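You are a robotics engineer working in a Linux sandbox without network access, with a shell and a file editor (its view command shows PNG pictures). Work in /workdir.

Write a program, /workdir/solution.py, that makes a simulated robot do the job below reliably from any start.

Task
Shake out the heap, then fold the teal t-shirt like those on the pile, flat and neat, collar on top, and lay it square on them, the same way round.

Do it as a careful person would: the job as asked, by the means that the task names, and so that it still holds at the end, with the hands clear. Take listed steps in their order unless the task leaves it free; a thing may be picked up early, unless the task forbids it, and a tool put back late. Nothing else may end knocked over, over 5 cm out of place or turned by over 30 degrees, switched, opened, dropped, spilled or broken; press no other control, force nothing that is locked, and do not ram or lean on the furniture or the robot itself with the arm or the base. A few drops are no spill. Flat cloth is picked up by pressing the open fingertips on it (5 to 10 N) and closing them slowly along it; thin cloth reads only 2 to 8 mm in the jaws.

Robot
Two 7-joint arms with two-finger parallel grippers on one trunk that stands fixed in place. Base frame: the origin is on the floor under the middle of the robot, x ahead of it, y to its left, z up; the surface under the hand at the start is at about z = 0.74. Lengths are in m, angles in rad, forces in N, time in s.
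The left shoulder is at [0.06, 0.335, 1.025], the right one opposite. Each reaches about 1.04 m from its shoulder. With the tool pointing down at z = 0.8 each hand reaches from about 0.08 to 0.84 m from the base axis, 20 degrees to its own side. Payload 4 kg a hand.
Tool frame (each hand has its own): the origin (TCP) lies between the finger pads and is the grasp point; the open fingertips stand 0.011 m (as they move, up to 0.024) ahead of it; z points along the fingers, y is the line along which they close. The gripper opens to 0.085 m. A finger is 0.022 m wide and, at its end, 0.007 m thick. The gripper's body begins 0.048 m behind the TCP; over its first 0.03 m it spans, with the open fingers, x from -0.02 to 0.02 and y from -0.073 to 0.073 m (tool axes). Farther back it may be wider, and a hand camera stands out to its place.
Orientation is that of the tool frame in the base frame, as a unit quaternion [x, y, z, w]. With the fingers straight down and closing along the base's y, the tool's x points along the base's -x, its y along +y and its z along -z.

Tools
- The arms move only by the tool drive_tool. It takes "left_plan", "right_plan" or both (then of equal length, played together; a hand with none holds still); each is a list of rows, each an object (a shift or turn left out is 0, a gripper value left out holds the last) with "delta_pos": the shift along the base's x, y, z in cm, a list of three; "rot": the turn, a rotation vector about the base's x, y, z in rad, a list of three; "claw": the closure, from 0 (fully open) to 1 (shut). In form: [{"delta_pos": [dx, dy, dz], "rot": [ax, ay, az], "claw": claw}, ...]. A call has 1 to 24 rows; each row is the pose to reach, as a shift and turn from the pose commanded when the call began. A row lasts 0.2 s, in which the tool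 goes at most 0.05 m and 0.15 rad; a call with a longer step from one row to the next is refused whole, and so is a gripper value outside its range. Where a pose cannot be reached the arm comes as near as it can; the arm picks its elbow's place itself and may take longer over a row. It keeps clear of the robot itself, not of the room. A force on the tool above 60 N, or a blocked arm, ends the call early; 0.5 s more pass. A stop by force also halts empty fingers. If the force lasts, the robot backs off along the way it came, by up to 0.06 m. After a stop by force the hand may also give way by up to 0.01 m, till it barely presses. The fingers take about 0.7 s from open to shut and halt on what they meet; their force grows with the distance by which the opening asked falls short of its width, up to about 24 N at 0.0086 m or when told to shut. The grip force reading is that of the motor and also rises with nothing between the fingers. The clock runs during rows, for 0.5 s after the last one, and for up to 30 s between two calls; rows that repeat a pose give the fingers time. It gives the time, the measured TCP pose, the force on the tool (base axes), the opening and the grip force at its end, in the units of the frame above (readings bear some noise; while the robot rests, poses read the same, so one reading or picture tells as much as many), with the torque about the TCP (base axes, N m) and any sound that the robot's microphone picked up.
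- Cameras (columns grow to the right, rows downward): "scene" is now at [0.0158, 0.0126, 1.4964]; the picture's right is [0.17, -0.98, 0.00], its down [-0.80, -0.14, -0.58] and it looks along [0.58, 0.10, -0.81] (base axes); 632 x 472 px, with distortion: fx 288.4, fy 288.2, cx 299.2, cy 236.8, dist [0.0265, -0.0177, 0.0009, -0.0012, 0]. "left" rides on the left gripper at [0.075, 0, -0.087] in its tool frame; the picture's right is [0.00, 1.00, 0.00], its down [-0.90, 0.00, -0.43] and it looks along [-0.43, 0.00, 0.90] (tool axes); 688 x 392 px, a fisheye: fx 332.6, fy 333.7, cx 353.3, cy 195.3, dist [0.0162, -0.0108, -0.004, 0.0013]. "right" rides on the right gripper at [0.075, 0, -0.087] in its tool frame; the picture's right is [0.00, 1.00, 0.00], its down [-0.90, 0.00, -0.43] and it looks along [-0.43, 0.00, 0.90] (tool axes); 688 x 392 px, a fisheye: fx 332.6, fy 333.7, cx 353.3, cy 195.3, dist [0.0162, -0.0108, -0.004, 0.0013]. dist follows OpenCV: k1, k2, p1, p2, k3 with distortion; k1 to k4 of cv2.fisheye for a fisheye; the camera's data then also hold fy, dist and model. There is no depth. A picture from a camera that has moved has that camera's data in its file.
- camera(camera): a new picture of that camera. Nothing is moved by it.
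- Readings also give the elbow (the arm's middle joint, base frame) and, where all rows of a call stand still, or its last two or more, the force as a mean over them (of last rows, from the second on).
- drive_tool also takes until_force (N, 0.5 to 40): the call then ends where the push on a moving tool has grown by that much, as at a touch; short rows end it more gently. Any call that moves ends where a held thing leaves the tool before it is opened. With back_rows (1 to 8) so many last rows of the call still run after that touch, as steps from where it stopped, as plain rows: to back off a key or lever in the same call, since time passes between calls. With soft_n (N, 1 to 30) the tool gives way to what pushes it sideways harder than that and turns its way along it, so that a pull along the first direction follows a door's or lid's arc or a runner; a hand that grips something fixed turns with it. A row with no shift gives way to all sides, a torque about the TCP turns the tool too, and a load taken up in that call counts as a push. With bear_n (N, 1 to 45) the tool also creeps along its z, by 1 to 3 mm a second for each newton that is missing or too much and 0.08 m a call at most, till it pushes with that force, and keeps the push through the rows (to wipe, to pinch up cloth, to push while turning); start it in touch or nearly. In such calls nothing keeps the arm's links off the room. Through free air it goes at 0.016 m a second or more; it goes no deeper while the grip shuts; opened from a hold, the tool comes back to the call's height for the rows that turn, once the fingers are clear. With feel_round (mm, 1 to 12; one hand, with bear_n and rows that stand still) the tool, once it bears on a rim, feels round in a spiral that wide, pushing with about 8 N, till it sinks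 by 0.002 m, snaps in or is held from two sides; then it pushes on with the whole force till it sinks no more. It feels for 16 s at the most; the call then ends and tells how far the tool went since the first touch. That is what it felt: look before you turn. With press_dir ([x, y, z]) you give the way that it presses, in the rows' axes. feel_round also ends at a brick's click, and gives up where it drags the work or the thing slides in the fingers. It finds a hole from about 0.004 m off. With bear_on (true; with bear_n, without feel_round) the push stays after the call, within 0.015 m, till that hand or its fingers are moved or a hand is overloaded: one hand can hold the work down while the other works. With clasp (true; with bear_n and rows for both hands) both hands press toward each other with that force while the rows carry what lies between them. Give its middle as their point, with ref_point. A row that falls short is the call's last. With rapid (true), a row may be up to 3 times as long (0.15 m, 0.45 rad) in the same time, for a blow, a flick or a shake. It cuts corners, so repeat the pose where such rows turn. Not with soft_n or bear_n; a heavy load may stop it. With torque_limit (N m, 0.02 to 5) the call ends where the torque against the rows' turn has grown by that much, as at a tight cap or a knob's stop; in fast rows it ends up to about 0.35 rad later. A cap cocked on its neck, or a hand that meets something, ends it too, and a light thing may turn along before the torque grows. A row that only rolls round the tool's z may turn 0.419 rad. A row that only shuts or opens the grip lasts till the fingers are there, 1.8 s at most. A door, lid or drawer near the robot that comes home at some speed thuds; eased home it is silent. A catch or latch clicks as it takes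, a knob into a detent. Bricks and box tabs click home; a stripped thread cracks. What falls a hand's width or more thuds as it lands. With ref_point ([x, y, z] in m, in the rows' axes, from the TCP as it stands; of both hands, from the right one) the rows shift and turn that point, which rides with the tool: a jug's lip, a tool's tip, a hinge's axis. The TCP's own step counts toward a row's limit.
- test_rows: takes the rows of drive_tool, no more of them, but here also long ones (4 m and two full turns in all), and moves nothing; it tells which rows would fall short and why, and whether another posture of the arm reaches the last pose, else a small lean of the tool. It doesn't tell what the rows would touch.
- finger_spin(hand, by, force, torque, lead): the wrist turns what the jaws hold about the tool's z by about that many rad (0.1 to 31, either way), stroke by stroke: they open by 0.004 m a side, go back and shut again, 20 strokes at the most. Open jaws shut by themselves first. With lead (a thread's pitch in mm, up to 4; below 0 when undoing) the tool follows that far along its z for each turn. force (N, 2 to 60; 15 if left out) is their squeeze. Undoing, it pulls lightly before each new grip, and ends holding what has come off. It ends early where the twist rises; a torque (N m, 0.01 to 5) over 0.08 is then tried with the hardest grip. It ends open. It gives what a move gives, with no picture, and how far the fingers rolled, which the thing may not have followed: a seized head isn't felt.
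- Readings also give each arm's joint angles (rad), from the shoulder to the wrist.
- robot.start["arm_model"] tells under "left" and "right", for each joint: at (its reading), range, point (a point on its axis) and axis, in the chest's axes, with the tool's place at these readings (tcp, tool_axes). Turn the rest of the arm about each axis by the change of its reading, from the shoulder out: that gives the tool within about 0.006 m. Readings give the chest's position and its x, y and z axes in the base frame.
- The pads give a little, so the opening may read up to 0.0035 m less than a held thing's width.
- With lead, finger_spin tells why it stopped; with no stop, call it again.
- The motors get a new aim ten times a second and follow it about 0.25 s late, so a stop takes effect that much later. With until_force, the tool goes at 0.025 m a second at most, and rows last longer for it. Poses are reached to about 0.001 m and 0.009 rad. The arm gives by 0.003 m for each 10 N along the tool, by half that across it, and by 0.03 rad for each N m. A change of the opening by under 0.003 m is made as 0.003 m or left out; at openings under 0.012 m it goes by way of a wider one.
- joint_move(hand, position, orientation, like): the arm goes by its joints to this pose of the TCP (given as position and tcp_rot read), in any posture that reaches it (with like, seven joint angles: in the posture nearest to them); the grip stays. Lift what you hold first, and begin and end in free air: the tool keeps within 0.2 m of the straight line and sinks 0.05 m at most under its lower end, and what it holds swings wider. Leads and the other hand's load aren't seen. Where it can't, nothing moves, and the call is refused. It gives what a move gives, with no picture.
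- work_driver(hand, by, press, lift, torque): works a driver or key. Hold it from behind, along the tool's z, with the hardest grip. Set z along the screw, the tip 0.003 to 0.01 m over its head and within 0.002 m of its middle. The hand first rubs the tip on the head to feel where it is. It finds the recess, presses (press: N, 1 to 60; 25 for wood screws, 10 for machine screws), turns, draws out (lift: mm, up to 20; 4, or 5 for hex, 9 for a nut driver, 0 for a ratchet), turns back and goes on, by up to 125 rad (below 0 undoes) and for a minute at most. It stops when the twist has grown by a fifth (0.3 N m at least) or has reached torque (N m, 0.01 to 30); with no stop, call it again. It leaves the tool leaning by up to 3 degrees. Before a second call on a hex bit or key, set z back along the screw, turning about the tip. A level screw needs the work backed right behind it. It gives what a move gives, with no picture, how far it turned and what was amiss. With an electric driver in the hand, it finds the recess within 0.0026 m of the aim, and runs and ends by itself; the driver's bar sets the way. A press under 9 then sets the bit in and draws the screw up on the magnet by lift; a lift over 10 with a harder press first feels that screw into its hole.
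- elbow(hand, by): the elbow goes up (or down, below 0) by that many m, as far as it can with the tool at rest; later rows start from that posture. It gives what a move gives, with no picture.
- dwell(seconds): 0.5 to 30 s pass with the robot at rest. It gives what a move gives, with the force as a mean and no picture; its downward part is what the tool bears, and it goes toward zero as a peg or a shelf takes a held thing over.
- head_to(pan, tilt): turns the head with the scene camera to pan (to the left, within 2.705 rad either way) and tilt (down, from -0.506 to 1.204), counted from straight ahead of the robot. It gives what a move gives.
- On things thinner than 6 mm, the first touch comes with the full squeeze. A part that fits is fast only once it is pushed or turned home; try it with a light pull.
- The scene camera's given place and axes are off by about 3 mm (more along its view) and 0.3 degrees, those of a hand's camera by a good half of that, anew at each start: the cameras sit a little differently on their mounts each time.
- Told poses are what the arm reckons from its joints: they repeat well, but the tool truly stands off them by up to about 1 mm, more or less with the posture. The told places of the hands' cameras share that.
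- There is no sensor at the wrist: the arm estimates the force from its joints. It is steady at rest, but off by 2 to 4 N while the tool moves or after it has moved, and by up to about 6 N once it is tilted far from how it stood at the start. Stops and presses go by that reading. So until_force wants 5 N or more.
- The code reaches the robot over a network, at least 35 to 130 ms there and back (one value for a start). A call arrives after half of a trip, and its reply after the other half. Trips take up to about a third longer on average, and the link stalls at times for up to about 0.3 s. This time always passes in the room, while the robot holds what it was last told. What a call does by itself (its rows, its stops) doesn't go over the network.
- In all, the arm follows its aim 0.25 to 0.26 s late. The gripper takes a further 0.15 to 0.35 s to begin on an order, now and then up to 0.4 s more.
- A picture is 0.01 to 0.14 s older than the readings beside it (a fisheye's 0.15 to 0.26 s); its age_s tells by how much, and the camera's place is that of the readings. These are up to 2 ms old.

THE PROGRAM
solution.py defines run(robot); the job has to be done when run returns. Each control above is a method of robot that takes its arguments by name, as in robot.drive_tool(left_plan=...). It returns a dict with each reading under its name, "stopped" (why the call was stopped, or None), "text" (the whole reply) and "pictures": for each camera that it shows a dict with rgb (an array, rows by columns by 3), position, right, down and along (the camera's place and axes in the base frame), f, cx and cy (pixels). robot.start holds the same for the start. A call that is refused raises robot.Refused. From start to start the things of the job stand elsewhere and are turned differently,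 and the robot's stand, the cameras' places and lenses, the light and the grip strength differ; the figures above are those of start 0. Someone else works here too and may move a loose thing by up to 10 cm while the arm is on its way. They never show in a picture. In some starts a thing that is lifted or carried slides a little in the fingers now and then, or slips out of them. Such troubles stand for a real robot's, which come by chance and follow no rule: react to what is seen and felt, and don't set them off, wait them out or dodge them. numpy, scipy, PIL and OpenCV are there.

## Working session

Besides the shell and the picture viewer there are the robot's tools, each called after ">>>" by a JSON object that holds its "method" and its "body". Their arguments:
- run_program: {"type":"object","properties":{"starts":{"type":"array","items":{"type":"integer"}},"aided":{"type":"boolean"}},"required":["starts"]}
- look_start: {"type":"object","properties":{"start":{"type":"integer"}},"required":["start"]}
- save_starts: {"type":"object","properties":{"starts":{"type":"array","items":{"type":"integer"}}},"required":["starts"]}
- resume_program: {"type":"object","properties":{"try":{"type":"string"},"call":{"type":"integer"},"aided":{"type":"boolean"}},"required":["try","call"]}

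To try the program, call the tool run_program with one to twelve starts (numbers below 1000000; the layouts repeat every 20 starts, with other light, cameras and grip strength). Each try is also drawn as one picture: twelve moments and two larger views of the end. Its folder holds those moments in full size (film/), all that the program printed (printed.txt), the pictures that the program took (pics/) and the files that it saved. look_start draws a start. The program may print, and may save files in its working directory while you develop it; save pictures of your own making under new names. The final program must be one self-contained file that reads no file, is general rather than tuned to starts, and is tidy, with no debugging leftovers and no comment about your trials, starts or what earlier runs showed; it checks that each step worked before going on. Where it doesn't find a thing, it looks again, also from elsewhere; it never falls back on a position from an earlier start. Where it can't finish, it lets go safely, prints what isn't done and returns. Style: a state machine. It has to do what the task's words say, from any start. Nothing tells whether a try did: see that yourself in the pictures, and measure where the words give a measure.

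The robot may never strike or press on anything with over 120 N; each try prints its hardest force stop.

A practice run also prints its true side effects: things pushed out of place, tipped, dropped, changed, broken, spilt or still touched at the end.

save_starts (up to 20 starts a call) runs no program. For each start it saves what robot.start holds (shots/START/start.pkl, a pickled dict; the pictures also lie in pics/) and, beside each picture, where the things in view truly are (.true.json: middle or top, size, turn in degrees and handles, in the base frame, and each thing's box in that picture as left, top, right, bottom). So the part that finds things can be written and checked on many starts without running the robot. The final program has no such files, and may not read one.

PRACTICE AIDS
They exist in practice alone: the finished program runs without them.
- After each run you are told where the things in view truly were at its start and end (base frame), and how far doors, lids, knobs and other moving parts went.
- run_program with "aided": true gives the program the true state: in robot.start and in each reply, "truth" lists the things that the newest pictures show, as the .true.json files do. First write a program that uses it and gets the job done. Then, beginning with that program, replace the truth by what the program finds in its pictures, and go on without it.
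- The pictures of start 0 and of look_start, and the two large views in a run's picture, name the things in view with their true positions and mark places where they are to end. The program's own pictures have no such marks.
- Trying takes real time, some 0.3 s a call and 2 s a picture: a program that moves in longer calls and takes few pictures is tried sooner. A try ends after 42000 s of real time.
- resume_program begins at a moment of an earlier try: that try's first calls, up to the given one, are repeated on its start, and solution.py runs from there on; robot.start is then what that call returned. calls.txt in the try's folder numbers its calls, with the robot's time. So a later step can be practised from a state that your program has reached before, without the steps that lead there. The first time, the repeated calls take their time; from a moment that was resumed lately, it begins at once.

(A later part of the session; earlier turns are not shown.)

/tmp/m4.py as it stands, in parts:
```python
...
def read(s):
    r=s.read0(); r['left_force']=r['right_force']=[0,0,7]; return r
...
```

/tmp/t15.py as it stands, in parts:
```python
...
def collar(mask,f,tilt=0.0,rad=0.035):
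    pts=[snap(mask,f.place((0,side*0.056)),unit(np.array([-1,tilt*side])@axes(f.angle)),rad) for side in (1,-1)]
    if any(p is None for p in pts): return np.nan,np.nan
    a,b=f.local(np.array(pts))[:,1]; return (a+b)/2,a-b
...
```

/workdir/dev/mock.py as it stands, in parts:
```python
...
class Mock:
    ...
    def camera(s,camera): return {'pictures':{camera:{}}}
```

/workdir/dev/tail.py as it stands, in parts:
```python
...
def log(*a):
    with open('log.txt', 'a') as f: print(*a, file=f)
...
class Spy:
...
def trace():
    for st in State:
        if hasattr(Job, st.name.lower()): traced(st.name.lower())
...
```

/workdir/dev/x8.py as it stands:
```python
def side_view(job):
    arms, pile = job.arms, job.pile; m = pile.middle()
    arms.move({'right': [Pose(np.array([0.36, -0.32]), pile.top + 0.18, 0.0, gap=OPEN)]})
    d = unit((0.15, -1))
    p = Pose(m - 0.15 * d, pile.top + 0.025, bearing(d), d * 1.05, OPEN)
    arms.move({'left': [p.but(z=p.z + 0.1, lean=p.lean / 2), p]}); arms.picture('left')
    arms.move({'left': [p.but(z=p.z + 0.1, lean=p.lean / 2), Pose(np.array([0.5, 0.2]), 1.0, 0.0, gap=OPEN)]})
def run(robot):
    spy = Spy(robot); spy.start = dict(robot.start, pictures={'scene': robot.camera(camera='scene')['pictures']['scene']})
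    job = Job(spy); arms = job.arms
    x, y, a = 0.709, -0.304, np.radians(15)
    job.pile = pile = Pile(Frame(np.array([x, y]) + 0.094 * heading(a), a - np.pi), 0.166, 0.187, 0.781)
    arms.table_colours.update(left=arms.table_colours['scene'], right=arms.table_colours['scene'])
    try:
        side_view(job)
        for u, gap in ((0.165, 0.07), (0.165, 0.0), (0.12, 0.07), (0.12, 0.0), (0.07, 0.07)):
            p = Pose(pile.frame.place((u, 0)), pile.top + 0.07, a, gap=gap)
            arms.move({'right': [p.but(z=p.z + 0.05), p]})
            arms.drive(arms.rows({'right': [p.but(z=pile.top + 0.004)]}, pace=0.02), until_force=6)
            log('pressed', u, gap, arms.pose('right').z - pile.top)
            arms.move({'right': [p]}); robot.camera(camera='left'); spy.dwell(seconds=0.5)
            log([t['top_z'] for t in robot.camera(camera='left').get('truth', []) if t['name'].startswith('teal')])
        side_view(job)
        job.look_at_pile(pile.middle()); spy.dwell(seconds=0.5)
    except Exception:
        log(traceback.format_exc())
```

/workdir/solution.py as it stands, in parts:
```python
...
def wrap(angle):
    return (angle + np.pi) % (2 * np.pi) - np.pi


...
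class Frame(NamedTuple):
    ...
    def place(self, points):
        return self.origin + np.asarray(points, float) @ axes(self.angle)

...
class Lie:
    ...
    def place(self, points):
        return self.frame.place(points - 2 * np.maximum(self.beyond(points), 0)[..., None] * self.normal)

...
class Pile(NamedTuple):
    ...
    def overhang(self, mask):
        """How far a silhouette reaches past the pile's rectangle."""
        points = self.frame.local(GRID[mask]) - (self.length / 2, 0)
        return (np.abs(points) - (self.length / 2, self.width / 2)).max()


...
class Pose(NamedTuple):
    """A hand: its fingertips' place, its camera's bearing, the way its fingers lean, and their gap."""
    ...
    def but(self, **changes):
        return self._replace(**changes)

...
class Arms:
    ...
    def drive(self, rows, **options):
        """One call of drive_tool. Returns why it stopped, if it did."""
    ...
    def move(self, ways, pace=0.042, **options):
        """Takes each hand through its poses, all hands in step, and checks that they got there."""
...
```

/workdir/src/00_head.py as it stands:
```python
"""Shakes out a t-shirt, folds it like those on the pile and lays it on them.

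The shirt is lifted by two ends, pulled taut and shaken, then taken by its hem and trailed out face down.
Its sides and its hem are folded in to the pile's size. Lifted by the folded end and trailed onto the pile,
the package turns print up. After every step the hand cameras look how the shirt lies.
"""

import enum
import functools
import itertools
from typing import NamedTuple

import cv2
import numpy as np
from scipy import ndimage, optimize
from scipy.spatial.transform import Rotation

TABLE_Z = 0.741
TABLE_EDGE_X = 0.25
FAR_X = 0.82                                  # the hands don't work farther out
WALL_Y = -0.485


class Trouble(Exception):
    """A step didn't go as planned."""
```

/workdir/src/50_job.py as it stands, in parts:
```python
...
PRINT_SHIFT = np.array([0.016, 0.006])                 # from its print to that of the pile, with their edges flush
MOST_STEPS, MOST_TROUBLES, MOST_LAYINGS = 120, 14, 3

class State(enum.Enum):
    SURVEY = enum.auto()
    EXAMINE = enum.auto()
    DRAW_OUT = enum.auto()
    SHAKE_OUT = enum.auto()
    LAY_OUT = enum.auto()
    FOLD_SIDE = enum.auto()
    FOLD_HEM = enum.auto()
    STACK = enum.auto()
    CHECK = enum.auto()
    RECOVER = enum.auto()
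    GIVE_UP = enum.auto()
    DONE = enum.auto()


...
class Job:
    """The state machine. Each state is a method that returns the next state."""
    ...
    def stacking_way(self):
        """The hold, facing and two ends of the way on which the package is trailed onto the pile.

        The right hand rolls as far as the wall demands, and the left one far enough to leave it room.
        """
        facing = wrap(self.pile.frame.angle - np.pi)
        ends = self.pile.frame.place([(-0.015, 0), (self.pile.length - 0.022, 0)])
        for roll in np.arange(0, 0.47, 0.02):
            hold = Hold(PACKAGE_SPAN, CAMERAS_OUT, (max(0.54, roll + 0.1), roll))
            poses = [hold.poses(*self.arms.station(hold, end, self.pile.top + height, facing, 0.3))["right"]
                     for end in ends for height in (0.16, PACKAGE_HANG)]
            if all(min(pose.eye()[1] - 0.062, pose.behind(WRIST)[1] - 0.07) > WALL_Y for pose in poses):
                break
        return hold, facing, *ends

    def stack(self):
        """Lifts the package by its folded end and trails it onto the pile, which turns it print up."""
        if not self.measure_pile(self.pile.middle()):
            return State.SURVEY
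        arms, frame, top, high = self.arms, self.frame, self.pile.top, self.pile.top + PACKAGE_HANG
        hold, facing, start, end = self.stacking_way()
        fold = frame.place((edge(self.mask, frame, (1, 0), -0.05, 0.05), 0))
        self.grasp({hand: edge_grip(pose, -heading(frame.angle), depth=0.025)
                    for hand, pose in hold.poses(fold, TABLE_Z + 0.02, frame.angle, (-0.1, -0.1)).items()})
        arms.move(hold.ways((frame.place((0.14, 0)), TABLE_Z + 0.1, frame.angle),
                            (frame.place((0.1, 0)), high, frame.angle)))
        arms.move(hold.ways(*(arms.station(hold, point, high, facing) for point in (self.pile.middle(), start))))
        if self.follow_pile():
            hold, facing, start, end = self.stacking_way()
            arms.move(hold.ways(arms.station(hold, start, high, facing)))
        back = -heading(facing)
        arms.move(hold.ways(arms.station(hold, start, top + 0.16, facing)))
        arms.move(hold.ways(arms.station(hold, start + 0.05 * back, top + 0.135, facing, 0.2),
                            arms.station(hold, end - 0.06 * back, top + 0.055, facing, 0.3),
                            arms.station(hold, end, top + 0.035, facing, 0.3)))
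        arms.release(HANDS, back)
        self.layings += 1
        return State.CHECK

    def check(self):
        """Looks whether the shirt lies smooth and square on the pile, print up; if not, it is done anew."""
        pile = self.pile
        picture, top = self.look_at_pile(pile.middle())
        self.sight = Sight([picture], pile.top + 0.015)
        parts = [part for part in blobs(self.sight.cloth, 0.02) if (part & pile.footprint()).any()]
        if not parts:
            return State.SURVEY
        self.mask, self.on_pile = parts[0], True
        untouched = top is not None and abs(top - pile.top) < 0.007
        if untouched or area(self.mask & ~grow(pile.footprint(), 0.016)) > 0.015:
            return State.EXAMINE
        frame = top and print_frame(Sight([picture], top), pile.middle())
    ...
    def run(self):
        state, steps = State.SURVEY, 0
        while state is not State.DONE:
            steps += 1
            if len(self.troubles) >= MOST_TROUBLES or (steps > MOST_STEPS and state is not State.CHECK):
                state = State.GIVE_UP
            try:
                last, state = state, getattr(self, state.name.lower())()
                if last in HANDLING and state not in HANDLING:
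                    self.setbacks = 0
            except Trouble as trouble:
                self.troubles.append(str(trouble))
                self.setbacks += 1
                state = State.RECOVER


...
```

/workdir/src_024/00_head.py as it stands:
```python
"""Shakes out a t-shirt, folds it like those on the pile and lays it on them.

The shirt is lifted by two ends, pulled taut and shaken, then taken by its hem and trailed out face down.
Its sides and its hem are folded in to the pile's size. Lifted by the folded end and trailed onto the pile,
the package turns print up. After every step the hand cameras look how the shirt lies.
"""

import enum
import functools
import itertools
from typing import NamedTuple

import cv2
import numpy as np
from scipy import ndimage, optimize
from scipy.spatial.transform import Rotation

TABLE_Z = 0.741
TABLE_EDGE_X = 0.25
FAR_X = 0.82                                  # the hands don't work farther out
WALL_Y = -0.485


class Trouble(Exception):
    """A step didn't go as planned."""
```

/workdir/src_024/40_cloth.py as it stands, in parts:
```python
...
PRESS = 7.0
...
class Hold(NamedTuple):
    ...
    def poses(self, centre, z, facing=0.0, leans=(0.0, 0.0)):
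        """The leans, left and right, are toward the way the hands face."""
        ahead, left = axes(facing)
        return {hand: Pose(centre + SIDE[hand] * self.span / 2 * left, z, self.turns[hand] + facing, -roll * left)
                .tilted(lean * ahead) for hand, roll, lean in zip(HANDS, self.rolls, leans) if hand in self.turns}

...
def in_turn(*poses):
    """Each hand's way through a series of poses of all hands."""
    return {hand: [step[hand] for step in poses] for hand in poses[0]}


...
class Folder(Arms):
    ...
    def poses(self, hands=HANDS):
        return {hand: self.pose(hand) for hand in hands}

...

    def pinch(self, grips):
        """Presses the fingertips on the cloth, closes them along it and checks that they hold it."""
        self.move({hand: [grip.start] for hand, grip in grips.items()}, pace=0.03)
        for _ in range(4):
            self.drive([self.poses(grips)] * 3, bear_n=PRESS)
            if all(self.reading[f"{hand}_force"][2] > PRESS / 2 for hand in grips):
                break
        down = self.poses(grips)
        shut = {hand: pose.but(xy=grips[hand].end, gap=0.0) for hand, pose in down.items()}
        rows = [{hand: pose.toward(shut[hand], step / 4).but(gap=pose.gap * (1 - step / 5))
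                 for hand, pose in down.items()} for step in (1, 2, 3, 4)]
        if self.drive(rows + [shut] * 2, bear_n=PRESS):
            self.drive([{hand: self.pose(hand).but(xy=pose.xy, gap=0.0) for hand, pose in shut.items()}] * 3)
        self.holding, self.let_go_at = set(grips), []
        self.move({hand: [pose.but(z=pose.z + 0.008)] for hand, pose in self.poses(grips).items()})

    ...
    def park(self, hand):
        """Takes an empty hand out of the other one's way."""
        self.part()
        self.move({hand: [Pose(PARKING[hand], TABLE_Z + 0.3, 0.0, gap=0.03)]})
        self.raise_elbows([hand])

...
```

View /workdir/pics/a.png

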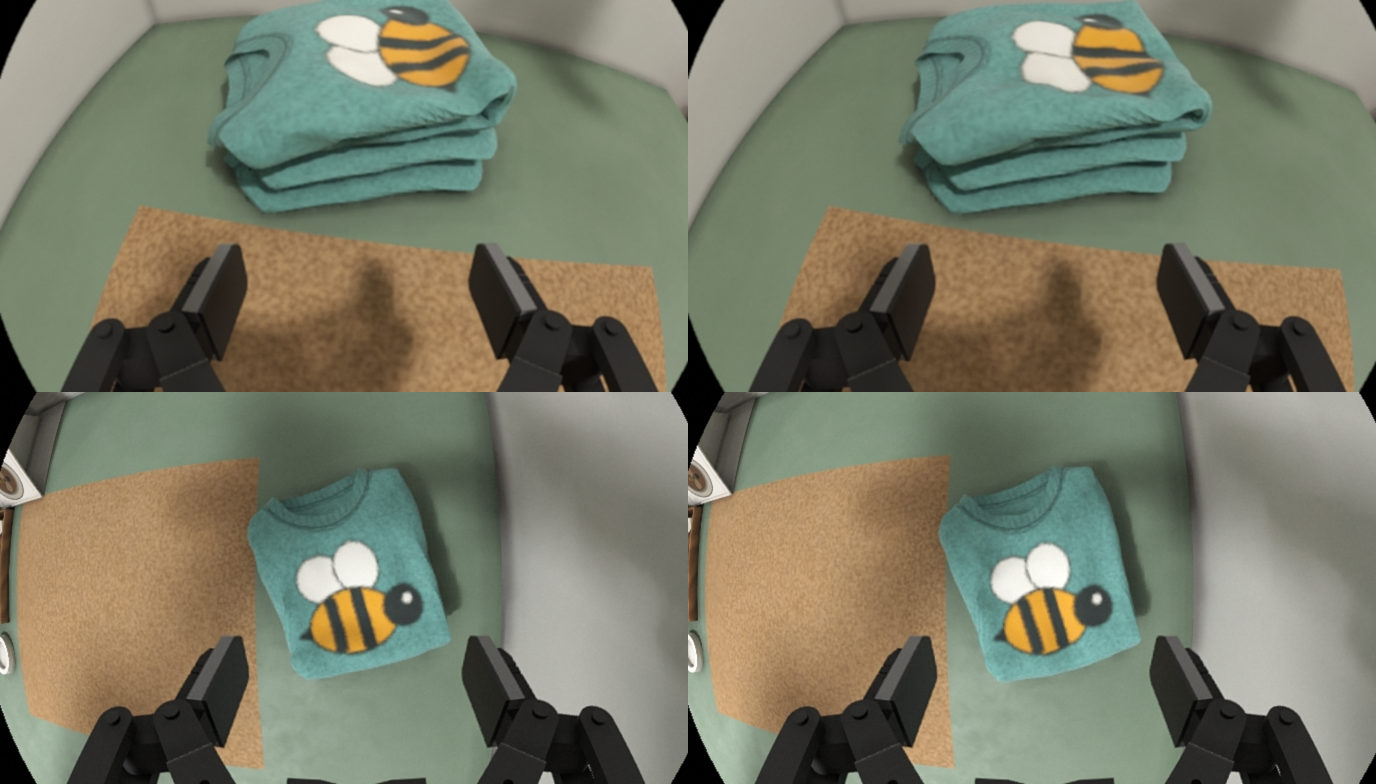

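```bash
cd /workdir && python - <<'EOF'
s=open('src/40_cloth.py').read()
old=s[s.index('    def pinch(self, grips):'):s.index('        down = self.poses(grips)')]
new='''    def press(self, poses):
        """Sets the fingertips down at these poses and goes on until they bear on what lies there."""
        self.move(in_turn(poses), pace=0.03)
        for _ in range(4):
            self.drive([self.poses(poses)] * 3, bear_n=PRESS)
            if all(self.reading[f"{hand}_force"][2] > PRESS / 2 for hand in poses):
                break

    def pinch(self, grips):
        """Presses the fingertips on the cloth, closes them along it and checks that they hold it."""
        self.press({hand: grip.start for hand, grip in grips.items()})
'''
s=s.replace(old,new); open('src/40_cloth.py','w').write(s)
s=open('src/50_job.py').read()
s=s.replace('''    STACK = enum.auto()
''','''    STACK = enum.auto()
    PAT = enum.auto()
''')
s=s.replace('''MOST_STEPS, MOST''','''PATS = ((0.024, 0.016), (0.024, -0.016), (0.07, 0.0), (0.115, 0.0))   # back from the folded end, and across
MOST_STEPS, MOST''')
s=s.replace("[(-0.015, 0), (self.pile.length - 0.022, 0)]","[(-0.017, 0), (self.pile.length - 0.024, 0)]")
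s=s.replace('''        self.layings += 1
        return State.CHECK
''','''        self.layings += 1
        return State.PAT

    def pat(self):
        """Pats the shirt flat on the pile, from its folded end toward the collar."""
        frame = self.pile.frame
        self.arms.park("left")
        for back, across in PATS:
            above = Pose(frame.place((self.pile.length - back, across)), self.pile.top + 0.065,
                         wrap(frame.angle - np.pi), gap=0.07)
            self.arms.move({"right": [above]})
            self.arms.press({"right": above.but(z=self.pile.top + 0.012)})
            self.arms.move({"right": [above]})
        return State.CHECK
''')
s=s.replace("(steps > MOST_STEPS and state is not State.CHECK)","(steps > MOST_STEPS and state not in (State.PAT, State.CHECK))")
open('src/50_job.py','w').write(s)
s=open('src/00_head.py').read()
s=s.replace("the package turns print up. After every step the hand cameras look how the shirt lies.","the package turns print up and is patted flat. After every step the hand cameras look how the shirt lies.")
open('src/00_head.py','w').write(s)
s=open('dev/x8.py').read()
open('dev/x9.py','w').write(s[:s.index('def run(robot)')]+'''
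def run(robot):
    trace(); job = Job(Spy(robot)); inner = Job.pat
    def pat(self):
        def state(tag):
            log('STATE', tag, [{k: t[k] for k in ('top_z', 'centre', 'neck', 'corners')} for t in robot.camera(camera='scene').get('truth', []) + robot.camera(camera='left').get('truth', []) if t['name'].startswith('teal')][:1])
        state('before'); out = inner(self); state('after'); return out
    Job.pat = pat
    try:
        job.run(); log('troubles', job.troubles)
        if job.layings: log('overhang', job.pile.overhang(job.mask)); side_view(job)
    except Exception:
        log(traceback.format_exc())
''')
EOF
cat src/*.py | awk 'length>120'; cat src/*.py dev/tail.py dev/x9.py > solution.py; python -c "import solution"; python -c "
import json; P=json.load(open('/workdir/dev/piles.json')); print({k:(v[0],v[1],round(v[2]*57.3)) for k,v in P.items()})"
```

```text
{'0': (0.616, -0.29, -5), '1': (0.739, -0.301, 6), '2': (0.736, -0.221, 7), '3': (0.709, -0.304, 15), '5': (0.608, -0.243, 8), '6': (0.668, -0.225, 28), '9': (0.68, -0.242, -17), '10': (0.608, -0.286, 22), '11': (0.671, -0.222, -15), '12': (0.605, -0.268, -28), '13': (0.699, -0.262, 2), '14': (0.687, -0.296, -20), '15': (0.675, -0.258, 21), '16': (0.642, -0.279, 31), '17': (0.694, -0.325, -8), '18': (0.625, -0.271, -30), '19': (0.598, -0.277, 30), '4': (0.728, -0.306, 3), '7': (0.736, -0.321, 14), '8': (0.735, -0.283, 2)}
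```

>>> {"method": "run_program", "body": {"starts": [600,604,605,607,609,611,612,614,616,617,618,619], "aided": true}}

```text
start 600: the program ran to its end; ended at 264 s after 141 calls; force stops 0; side effects: none; picture: runs/030_start600/film.png
truly, at the start (base frame, m): teal t-shirt middle [0.549, 0.041, 0.774], its own corners (two of the hem, then the upper outer ends) [[0.645, 0.072, 0.743], [0.553, 0.076, 0.741], [0.48, 0.113, 0.744], [0.583, -0.054, 0.741]], the middle of its top edge [0.454, 0.001, 0.751], 23% lying open; folded teal t-shirt middle [0.616, -0.29, 0.77], turned -95.0 degrees; folded teal t-shirt middle [0.622, -0.286, 0.75], turned -98.0 degrees; pot saucer middle [0.567, 0.37, 0.749], turned -90.0 degrees
truly, at the end (base frame, m): teal t-shirt middle [0.615, -0.286, 0.793], its own corners (two of the hem, then the upper outer ends) [[0.693, -0.253, 0.785], [0.697, -0.352, 0.785], [0.65, -0.25, 0.793], [0.658, -0.326, 0.797]], the middle of its top edge [0.716, -0.284, 0.781], 29% lying open; pot saucer middle [0.567, 0.37, 0.749], turned -90.0 degrees; folded teal t-shirt middle [0.616, -0.29, 0.77], turned -95.0 degrees; folded teal t-shirt middle [0.622, -0.286, 0.75], turned -98.0 degrees; can pot middle [0.567, 0.47, 0.767], turned -90.0 degrees; tea towel middle [0.741, 0.455, 0.767], its own corners [[0.645, 0.532, 0.755], [0.723, 0.523, 0.766], [0.829, 0.349, 0.755], [0.7, 0.516, 0.791]], 19% lying open; coir block middle [0.567, 0.555, 0.772], turned -90.0 degrees

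start 604: the program ran to its end; ended at 248 s after 140 calls; force stops 0; side effects: none; picture: runs/030_start604/film.png
truly, at the start (base frame, m): teal t-shirt middle [0.545, 0.019, 0.774], its own corners (two of the hem, then the upper outer ends) [[0.449, -0.012, 0.743], [0.541, -0.016, 0.741], [0.614, -0.053, 0.744], [0.511, 0.115, 0.741]], the middle of its top edge [0.64, 0.06, 0.751], 23% lying open; folded teal t-shirt middle [0.728, -0.306, 0.77], turned -87.0 degrees; folded teal t-shirt middle [0.734, -0.301, 0.75], turned -90.0 degrees; pot saucer middle [0.567, 0.37, 0.749], turned -90.0 degrees
truly, at the end (base frame, m): teal t-shirt middle [0.722, -0.307, 0.793], its own corners (two of the hem, then the upper outer ends) [[0.809, -0.261, 0.794], [0.807, -0.347, 0.788], [0.741, -0.359, 0.79], [0.74, -0.277, 0.792]], the middle of its top edge [0.818, -0.3, 0.783], 28% lying open; pot saucer middle [0.567, 0.37, 0.749], turned -90.0 degrees; can pot middle [0.567, 0.47, 0.767], turned -90.0 degrees; folded teal t-shirt middle [0.728, -0.306, 0.77], turned -87.0 degrees; tea towel middle [0.74, 0.455, 0.767], its own corners [[0.644, 0.533, 0.755], [0.723, 0.523, 0.766], [0.829, 0.35, 0.755], [0.7, 0.516, 0.791]], 19% lying open; coir block middle [0.567, 0.555, 0.772], turned -90.0 degrees; folded teal t-shirt middle [0.734, -0.301, 0.75], turned -90.0 degrees

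start 605: the program ran to its end; ended at 366 s after 198 calls; force stops 0; side effects: none; picture: runs/030_start605/film.png
truly, at the start (base frame, m): teal t-shirt middle [0.549, 0.041, 0.774], its own corners (two of the hem, then the upper outer ends) [[0.645, 0.073, 0.743], [0.553, 0.076, 0.741], [0.48, 0.113, 0.744], [0.583, -0.054, 0.741]], the middle of its top edge [0.454, 0.001, 0.751], 23% lying open; pot saucer middle [0.567, 0.37, 0.749], turned -90.0 degrees; can pot middle [0.567, 0.47, 0.767], turned -90.0 degrees; folded teal t-shirt middle [0.608, -0.242, 0.77], turned -82.0 degrees; coir block middle [0.567, 0.555, 0.772], turned -90.0 degrees; folded teal t-shirt middle [0.613, -0.233, 0.75], turned -85.0 degrees; bee pick middle [0.567, 0.625, 0.794], turned -90.0 degrees; tea towel middle [0.74, 0.455, 0.767], its own corners [[0.644, 0.533, 0.755], [0.723, 0.523, 0.766], [0.829, 0.35, 0.755], [0.7, 0.516, 0.791]], 19% lying open; gift tray middle [0.737, 0.48, 0.752], turned -90.0 degrees
truly, at the end (base frame, m): teal t-shirt middle [0.595, -0.249, 0.794], its own corners (two of the hem, then the upper outer ends) [[0.653, -0.19, 0.789], [0.672, -0.273, 0.791], [0.59, -0.277, 0.789], [0.633, -0.222, 0.794]], the middle of its top edge [0.697, -0.248, 0.782], 27% lying open; pot saucer middle [0.567, 0.37, 0.749], turned -90.0 degrees; folded teal t-shirt middle [0.608, -0.242, 0.77], turned -82.0 degrees; folded teal t-shirt middle [0.613, -0.233, 0.75], turned -85.0 degrees; can pot middle [0.567, 0.47, 0.767], turned -90.0 degrees; tea towel middle [0.74, 0.455, 0.767], its own corners [[0.644, 0.533, 0.755], [0.723, 0.523, 0.766], [0.829, 0.35, 0.755], [0.7, 0.516, 0.791]], 19% lying open; coir block middle [0.567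, 0.555, 0.772], turned -90.0 degrees

start 607: the program ran to its end; ended at 264 s after 142 calls; force stops 0; side effects: none; picture: runs/030_start607/film.png
truly, at the start (base frame, m): teal t-shirt middle [0.545, 0.019, 0.774], its own corners (two of the hem, then the upper outer ends) [[0.449, -0.012, 0.743], [0.541, -0.016, 0.741], [0.614, -0.053, 0.744], [0.511, 0.115, 0.741]], the middle of its top edge [0.64, 0.06, 0.751], 23% lying open; folded teal t-shirt middle [0.736, -0.321, 0.77], turned -76.0 degrees; folded teal t-shirt middle [0.74, -0.311, 0.75], turned -79.0 degrees; pot saucer middle [0.567, 0.37, 0.749], turned -90.0 degrees
truly, at the end (base frame, m): teal t-shirt middle [0.731, -0.327, 0.793], its own corners (two of the hem, then the upper outer ends) [[0.803, -0.277, 0.789], [0.819, -0.357, 0.793], [0.766, -0.372, 0.789], [0.761, -0.269, 0.79]], the middle of its top edge [0.83, -0.308, 0.782], 29% lying open; pot saucer middle [0.567, 0.37, 0.749], turned -90.0 degrees; can pot middle [0.567, 0.47, 0.767], turned -90.0 degrees; folded teal t-shirt middle [0.736, -0.321, 0.77], turned -76.0 degrees; tea towel middle [0.74, 0.455, 0.767], its own corners [[0.644, 0.533, 0.755], [0.723, 0.523, 0.766], [0.829, 0.35, 0.755], [0.7, 0.516, 0.791]], 19% lying open; coir block middle [0.567, 0.555, 0.772], turned -90.0 degrees; folded teal t-shirt middle [0.74, -0.311, 0.75], turned -79.0 degrees

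start 609: the program ran to its end; ended at 251 s after 136 calls; force stops 0; side effects: none; picture: runs/030_start609/film.png
truly, at the start (base frame, m): teal t-shirt middle [0.549, 0.041, 0.774], its own corners (two of the hem, then the upper outer ends) [[0.645, 0.073, 0.743], [0.553, 0.076, 0.741], [0.48, 0.113, 0.744], [0.583, -0.054, 0.741]], the middle of its top edge [0.454, 0.001, 0.751], 23% lying open; pot saucer middle [0.567, 0.37, 0.749], turned -90.0 degrees; can pot middle [0.567, 0.47, 0.767], turned -90.0 degrees; folded teal t-shirt middle [0.68, -0.242, 0.77], turned -107.0 degrees; folded teal t-shirt middle [0.684, -0.239, 0.75], turned -110.0 degrees; coir block middle [0.567, 0.555, 0.772], turned -90.0 degrees
truly, at the end (base frame, m): teal t-shirt middle [0.67, -0.242, 0.793], its own corners (two of the hem, then the upper outer ends) [[0.764, -0.236, 0.787], [0.741, -0.291, 0.791], [0.704, -0.22, 0.79], [0.671, -0.286, 0.797]], the middle of its top edge [0.764, -0.27, 0.782], 27% lying open; pot saucer middle [0.567, 0.37, 0.749], turned -90.0 degrees; can pot middle [0.567, 0.47, 0.767], turned -90.0 degrees; folded teal t-shirt middle [0.68, -0.242, 0.77], turned -107.0 degrees; folded teal t-shirt middle [0.684, -0.239, 0.75], turned -110.0 degrees; tea towel middle [0.74, 0.455, 0.767], its own corners [[0.644, 0.533, 0.755], [0.723, 0.523, 0.766], [0.829, 0.35, 0.755], [0.7, 0.516, 0.791]], 19% lying open; coir block middle [0.567, 0.555, 0.772], turned -90.0 degrees

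start 611: the program ran to its end; ended at 250 s after 139 calls; force stops 0; side effects: none; picture: runs/030_start611/film.png
truly, at the start (base frame, m): teal t-shirt middle [0.549, 0.041, 0.774], its own corners (two of the hem, then the upper outer ends) [[0.645, 0.073, 0.743], [0.553, 0.076, 0.741], [0.48, 0.113, 0.744], [0.583, -0.054, 0.741]], the middle of its top edge [0.454, 0.001, 0.751], 23% lying open; folded teal t-shirt middle [0.671, -0.222, 0.77], turned -105.0 degrees; pot saucer middle [0.567, 0.37, 0.749], turned -90.0 degrees; folded teal t-shirt middle [0.675, -0.219, 0.75], turned -107.0 degrees; can pot middle [0.567, 0.47, 0.767], turned -90.0 degrees
truly, at the end (base frame, m): teal t-shirt middle [0.66, -0.222, 0.793], its own corners (two of the hem, then the upper outer ends) [[0.753, -0.217, 0.794], [0.738, -0.288, 0.79], [0.701, -0.188, 0.791], [0.683, -0.275, 0.794]], the middle of its top edge [0.763, -0.241, 0.785], 28% lying open; pot saucer middle [0.567, 0.37, 0.749], turned -90.0 degrees; can pot middle [0.567, 0.47, 0.767], turned -90.0 degrees; folded teal t-shirt middle [0.671, -0.222, 0.77], turned -105.0 degrees; folded teal t-shirt middle [0.675, -0.219, 0.75], turned -107.0 degrees; tea towel middle [0.74, 0.455, 0.767], its own corners [[0.644, 0.533, 0.755], [0.723, 0.523, 0.766], [0.829, 0.35, 0.755], [0.7, 0.516, 0.791]], 19% lying open; coir block middle [0.567, 0.555, 0.772], turned -90.0 degrees

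start 612: the program ran to its end; ended at 259 s after 146 calls; force stops 0; side effects: none; picture: runs/030_start612/film.png
truly, at the start (base frame, m): teal t-shirt middle [0.549, 0.041, 0.774], its own corners (two of the hem, then the upper outer ends) [[0.645, 0.073, 0.743], [0.553, 0.076, 0.741], [0.48, 0.113, 0.744], [0.583, -0.054, 0.741]], the middle of its top edge [0.454, 0.001, 0.751], 23% lying open; folded teal t-shirt middle [0.605, -0.268, 0.77], turned -118.0 degrees; folded teal t-shirt middle [0.607, -0.265, 0.75], turned -121.0 degrees; pot saucer middle [0.567, 0.37, 0.749], turned -90.0 degrees; can pot middle [0.567, 0.47, 0.767], turned -90.0 degrees; tea towel middle [0.74, 0.455, 0.767], its own corners [[0.644, 0.533, 0.755], [0.723, 0.523, 0.766], [0.829, 0.35, 0.755], [0.7, 0.516, 0.791]], 19% lying open
truly, at the end (base frame, m): teal t-shirt middle [0.604, -0.263, 0.792], its own corners (two of the hem, then the upper outer ends) [[0.717, -0.226, 0.783], [0.651, -0.339, 0.786], [0.651, -0.253, 0.786], [0.634, -0.29, 0.794]], the middle of its top edge [0.698, -0.319, 0.779], 32% lying open; pot saucer middle [0.567, 0.37, 0.749], turned -90.0 degrees; folded teal t-shirt middle [0.605, -0.268, 0.77], turned -118.0 degrees; folded teal t-shirt middle [0.607, -0.265, 0.75], turned -121.0 degrees; can pot middle [0.567, 0.47, 0.767], turned -90.0 degrees; tea towel middle [0.74, 0.455, 0.767], its own corners [[0.644, 0.533, 0.755], [0.723, 0.523, 0.766], [0.829, 0.35, 0.755], [0.7, 0.516, 0.791]], 19% lying open; coir block middle [0.567, 0.555, 0.772], turned -90.0 degrees

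start 614: the program ran to its end; ended at 330 s after 182 calls; force stops 0; side effects: none; picture: runs/030_start614/film.png
truly, at the start (base frame, m): teal t-shirt middle [0.549, 0.041, 0.774], its own corners (two of the hem, then the upper outer ends) [[0.645, 0.073, 0.743], [0.553, 0.076, 0.741], [0.48, 0.113, 0.744], [0.583, -0.054, 0.741]], the middle of its top edge [0.454, 0.001, 0.751], 23% lying open; pot saucer middle [0.567, 0.37, 0.749], turned -90.0 degrees; can pot middle [0.567, 0.47, 0.767], turned -90.0 degrees; coir block middle [0.567, 0.555, 0.772], turned -90.0 degrees; folded teal t-shirt middle [0.687, -0.296, 0.77], turned -110.0 degrees; bee pick middle [0.567, 0.625, 0.794], turned -90.0 degrees; folded teal t-shirt middle [0.69, -0.293, 0.75], turned -113.0 degrees; tea towel middle [0.74, 0.455, 0.767], its own corners [[0.644, 0.533, 0.755], [0.723, 0.523, 0.766], [0.829, 0.35, 0.755], [0.7, 0.516, 0.791]], 19% lying open
truly, at the end (base frame, m): teal t-shirt middle [0.676, -0.291, 0.792], its own corners (two of the hem, then the upper outer ends) [[0.77, -0.283, 0.795], [0.754, -0.356, 0.788], [0.675, -0.303, 0.786], [0.726, -0.287, 0.792]], the middle of its top edge [0.766, -0.327, 0.789], 29% lying open; pot saucer middle [0.567, 0.37, 0.749], turned -90.0 degrees; can pot middle [0.567, 0.47, 0.767], turned -90.0 degrees; folded teal t-shirt middle [0.687, -0.296, 0.77], turned -110.0 degrees; folded teal t-shirt middle [0.69, -0.293, 0.75], turned -113.0 degrees; tea towel middle [0.74, 0.455, 0.767], its own corners [[0.644, 0.533, 0.755], [0.723, 0.523, 0.766], [0.829, 0.35, 0.755], [0.7, 0.516, 0.791]], 19% lying open; coir block middle [0.567, 0.555, 0.772], turned -90.0 degrees

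start 616: the program ran to its end; ended at 258 s after 139 calls; force stops 0; side effects: none; picture: runs/030_start616/film.png
truly, at the start (base frame, m): teal t-shirt middle [0.545, 0.019, 0.774], its own corners (two of the hem, then the upper outer ends) [[0.449, -0.012, 0.743], [0.541, -0.016, 0.741], [0.614, -0.053, 0.744], [0.511, 0.115, 0.741]], the middle of its top edge [0.64, 0.06, 0.751], 23% lying open; folded teal t-shirt middle [0.642, -0.279, 0.77], turned -59.0 degrees; pot saucer middle [0.567, 0.37, 0.749], turned -90.0 degrees; folded teal t-shirt middle [0.642, -0.272, 0.75], turned -62.0 degrees; can pot middle [0.567, 0.47, 0.767], turned -90.0 degrees; coir block middle [0.567, 0.555, 0.772], turned -90.0 degrees; tea towel middle [0.74, 0.455, 0.767], its own corners [[0.644, 0.533, 0.755], [0.723, 0.523, 0.766], [0.829, 0.35, 0.755], [0.7, 0.516, 0.791]], 19% lying open
truly, at the end (base frame, m): teal t-shirt middle [0.635, -0.286, 0.793], its own corners (two of the hem, then the upper outer ends) [[0.695, -0.204, 0.788], [0.721, -0.283, 0.791], [0.654, -0.323, 0.79], [0.626, -0.253, 0.792]], the middle of its top edge [0.724, -0.236, 0.782], 28% lying open; pot saucer middle [0.567, 0.37, 0.749], turned -90.0 degrees; folded teal t-shirt middle [0.642, -0.279, 0.77], turned -59.0 degrees; folded teal t-shirt middle [0.642, -0.272, 0.75], turned -62.0 degrees; can pot middle [0.567, 0.47, 0.767], turned -90.0 degrees; tea towel middle [0.74, 0.455, 0.767], its own corners [[0.644, 0.533, 0.755], [0.723, 0.523, 0.766], [0.829, 0.35, 0.755], [0.7, 0.516, 0.791]], 19% lying open; coir block middle [0.567, 0.555, 0.772], turned -90.0 degrees

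start 617: the program ran to its end; ended at 248 s after 139 calls; force stops 0; side effects: none; picture: runs/030_start617/film.png
truly, at the start (base frame, m): teal t-shirt middle [0.549, 0.041, 0.774], its own corners (two of the hem, then the upper outer ends) [[0.645, 0.072, 0.743], [0.553, 0.076, 0.741], [0.48, 0.113, 0.744], [0.583, -0.054, 0.741]], the middle of its top edge [0.454, 0.001, 0.751], 23% lying open; pot saucer middle [0.567, 0.37, 0.749], turned -90.0 degrees; folded teal t-shirt middle [0.694, -0.325, 0.77], turned -98.0 degrees; folded teal t-shirt middle [0.699, -0.32, 0.75], turned -101.0 degrees; can pot middle [0.567, 0.47, 0.767], turned -90.0 degrees; coir block middle [0.567, 0.555, 0.772], turned -90.0 degrees; tea towel middle [0.741, 0.455, 0.767], its own corners [[0.645, 0.532, 0.755], [0.723, 0.523, 0.766], [0.829, 0.349, 0.755], [0.7, 0.516, 0.791]], 19% lying open
truly, at the end (base frame, m): teal t-shirt middle [0.691, -0.325, 0.793], its own corners (two of the hem, then the upper outer ends) [[0.782, -0.275, 0.782], [0.759, -0.402, 0.79], [0.731, -0.327, 0.792], [0.726, -0.356, 0.799]], the middle of its top edge [0.794, -0.344, 0.783], 31% lying open; pot saucer middle [0.567, 0.37, 0.749], turned -90.0 degrees; can pot middle [0.567, 0.47, 0.767], turned -90.0 degrees; folded teal t-shirt middle [0.694, -0.325, 0.77], turned -98.0 degrees; folded teal t-shirt middle [0.699, -0.32, 0.75], turned -101.0 degrees; tea towel middle [0.741, 0.455, 0.767], its own corners [[0.645, 0.532, 0.755], [0.723, 0.523, 0.766], [0.829, 0.349, 0.755], [0.7, 0.516, 0.791]], 19% lying open; coir block middle [0.567, 0.555, 0.772], turned -90.0 degrees

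start 618: the program ran to its end; ended at 250 s after 138 calls; force stops 0; side effects: none; picture: runs/030_start618/film.png
truly, at the start (base frame, m): teal t-shirt middle [0.545, 0.019, 0.774], its own corners (two of the hem, then the upper outer ends) [[0.449, -0.012, 0.743], [0.541, -0.016, 0.741], [0.614, -0.053, 0.744], [0.511, 0.115, 0.741]], the middle of its top edge [0.64, 0.06, 0.751], 23% lying open; folded teal t-shirt middle [0.625, -0.271, 0.77], turned -120.0 degrees; folded teal t-shirt middle [0.626, -0.267, 0.75], turned -123.0 degrees; pot saucer middle [0.567, 0.37, 0.749], turned -90.0 degrees
truly, at the end (base frame, m): teal t-shirt middle [0.62, -0.271, 0.793], its own corners (two of the hem, then the upper outer ends) [[0.73, -0.256, 0.786], [0.663, -0.337, 0.788], [0.597, -0.262, 0.785], [0.649, -0.32, 0.796]], the middle of its top edge [0.71, -0.326, 0.781], 29% lying open; pot saucer middle [0.567, 0.37, 0.749], turned -90.0 degrees; folded teal t-shirt middle [0.625, -0.271, 0.77], turned -120.0 degrees; folded teal t-shirt middle [0.626, -0.267, 0.75], turned -123.0 degrees; can pot middle [0.567, 0.47, 0.767], turned -90.0 degrees; tea towel middle [0.74, 0.455, 0.767], its own corners [[0.644, 0.533, 0.755], [0.723, 0.523, 0.766], [0.829, 0.35, 0.755], [0.7, 0.516, 0.791]], 19% lying open; coir block middle [0.567, 0.555, 0.772], turned -90.0 degrees

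start 619: the program ran to its end; ended at 785 s after 417 calls; force stops 0; side effects: none; picture: runs/030_start619/film.png
truly, at the start (base frame, m): teal t-shirt middle [0.545, 0.019, 0.774], its own corners (two of the hem, then the upper outer ends) [[0.449, -0.012, 0.743], [0.541, -0.016, 0.741], [0.614, -0.053, 0.744], [0.511, 0.114, 0.741]], the middle of its top edge [0.64, 0.059, 0.751], 23% lying open; folded teal t-shirt middle [0.598, -0.277, 0.77], turned -60.0 degrees; folded teal t-shirt middle [0.598, -0.27, 0.75], turned -63.0 degrees; pot saucer middle [0.567, 0.37, 0.749], turned -90.0 degrees; can pot middle [0.567, 0.47, 0.767], turned -90.0 degrees; tea towel middle [0.741, 0.455, 0.767], its own corners [[0.645, 0.532, 0.755], [0.723, 0.523, 0.766], [0.829, 0.349, 0.755], [0.7, 0.516, 0.791]], 19% lying open
truly, at the end (base frame, m): teal t-shirt middle [0.597, -0.277, 0.793], its own corners (two of the hem, then the upper outer ends) [[0.633, -0.208, 0.79], [0.677, -0.3, 0.792], [0.656, -0.287, 0.788], [0.597, -0.217, 0.795]], the middle of its top edge [0.688, -0.223, 0.771], 30% lying open; folded teal t-shirt middle [0.598, -0.277, 0.77], turned -60.0 degrees; pot saucer middle [0.567, 0.37, 0.749], turned -90.0 degrees; folded teal t-shirt middle [0.598, -0.27, 0.75], turned -63.0 degrees; can pot middle [0.567, 0.47, 0.767], turned -90.0 degrees; tea towel middle [0.741, 0.455, 0.767], its own corners [[0.645, 0.532, 0.755], [0.723, 0.523, 0.766], [0.829, 0.349, 0.755], [0.7, 0.516, 0.791]], 19% lying open; coir block middle [0.567, 0.555, 0.772], turned -90.0 degrees
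```

```bash
cd /workdir; ls runs | grep '^030'; for d in runs/030_start605* runs/030_start614* runs/030_start619*; do echo == $d; grep "STATE\|TROUBLE\|^->" $d/log.txt | cut -c1-220; done
```

```text
030_start600
030_start604
030_start605
030_start607
030_start609
030_start611
030_start612
030_start614
030_start616
030_start617
030_start618
030_start619
== runs/030_start605
->  EXAMINE
->  SHAKE_OUT
->  EXAMINE
->  LAY_OUT
->  EXAMINE
->  FOLD_SIDE
TROUBLE in fold_side the cloth isn't in the fingers
->  EXAMINE
->  FOLD_SIDE
TROUBLE in fold_side the cloth isn't in the fingers
->  EXAMINE
->  SHAKE_OUT
->  EXAMINE
->  LAY_OUT
->  EXAMINE
->  FOLD_SIDE
->  EXAMINE
->  FOLD_SIDE
->  EXAMINE
->  FOLD_HEM
->  EXAMINE
->  STACK
->  PAT
STATE before [{'top_z': 0.818, 'centre': [0.596, -0.249, 0.796], 'neck': [0.696, -0.245, 0.782], 'corners': [[0.504, -0.183, 0.806], [0.524, -0.337, 0.8], [0.709, -0.308, 0.792], [0.681, -0.164, 0.781]]}]
->  CHECK
STATE after [{'top_z': 0.813, 'centre': [0.595, -0.249, 0.794], 'neck': [0.697, -0.248, 0.782], 'corners': [[0.502, -0.182, 0.79], [0.52, -0.339, 0.794], [0.708, -0.31, 0.795], [0.683, -0.164, 0.783]]}]
->  DONE
== runs/030_start614
->  EXAMINE
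->  SHAKE_OUT
TROUBLE in shake_out the cloth isn't in the fingers
->  EXAMINE
->  SHAKE_OUT
->  EXAMINE
->  SHAKE_OUT
->  EXAMINE
->  LAY_OUT
->  EXAMINE
->  FOLD_SIDE
->  EXAMINE
->  FOLD_SIDE
->  EXAMINE
->  FOLD_HEM
->  EXAMINE
->  STACK
->  PAT
STATE before [{'top_z': 0.816, 'centre': [0.676, -0.291, 0.794], 'neck': [0.766, -0.328, 0.79], 'corners': [[0.57, -0.342, 0.805], [0.725, -0.405, 0.791], [0.776, -0.228, 0.791], [0.626, -0.192, 0.801]]}]
->  CHECK
STATE after [{'top_z': 0.811, 'centre': [0.676, -0.291, 0.792], 'neck': [0.766, -0.327, 0.789], 'corners': [[0.568, -0.342, 0.798], [0.725, -0.405, 0.791], [0.775, -0.227, 0.792], [0.623, -0.191, 0.797]]}]
->  DONE
== runs/030_start619
->  EXAMINE
->  SHAKE_OUT
->  EXAMINE
->  LAY_OUT
->  EXAMINE
->  FOLD_SIDE
->  EXAMINE
->  FOLD_SIDE
->  EXAMINE
->  FOLD_HEM
->  EXAMINE
->  STACK
->  PAT
STATE before [{'top_z': 0.816, 'centre': [0.578, -0.308, 0.794], 'neck': [0.673, -0.261, 0.782], 'corners': [[0.469, -0.272, 0.804], [0.529, -0.415, 0.783], [0.703, -0.328, 0.785], [0.634, -0.193, 0.795]]}]
->  CHECK
STATE after [{'top_z': 0.811, 'centre': [0.577, -0.308, 0.791], 'neck': [0.672, -0.258, 0.782], 'corners': [[0.466, -0.272, 0.799], [0.53, -0.415, 0.778], [0.704, -0.325, 0.788], [0.631, -0.192, 0.797]]}]
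->  DRAW_OUT
->  EXAMINE
->  SHAKE_OUT
->  EXAMINE
->  SHAKE_OUT
->  DRAW_OUT
->  EXAMINE
->  SHAKE_OUT
->  EXAMINE
->  SHAKE_OUT
->  EXAMINE
->  LAY_OUT
->  EXAMINE
->  LAY_OUT
->  EXAMINE
->  SHAKE_OUT
->  EXAMINE
->  SHAKE_OUT
->  EXAMINE
->  SHAKE_OUT
->  EXAMINE
->  LAY_OUT
->  EXAMINE
->  FOLD_SIDE
->  EXAMINE
->  FOLD_SIDE
->  EXAMINE
->  FOLD_HEM
->  EXAMINE
->  STACK
->  PAT
STATE before [{'top_z': 0.824, 'centre': [0.597, -0.276, 0.796], 'neck': [0.688, -0.224, 0.772], 'corners': [[0.49, -0.252, 0.797], [0.567, -0.392, 0.792], [0.723, -0.299, 0.784], [0.644, -0.151, 0.78]]}]
->  CHECK
STATE after [{'top_z': 0.814, 'centre': [0.597, -0.277, 0.793], 'neck': [0.688, -0.223, 0.771], 'corners': [[0.487, -0.254, 0.789], [0.553, -0.393, 0.797], [0.724, -0.299, 0.785], [0.643, -0.151, 0.78]]}]
->  DONE
```

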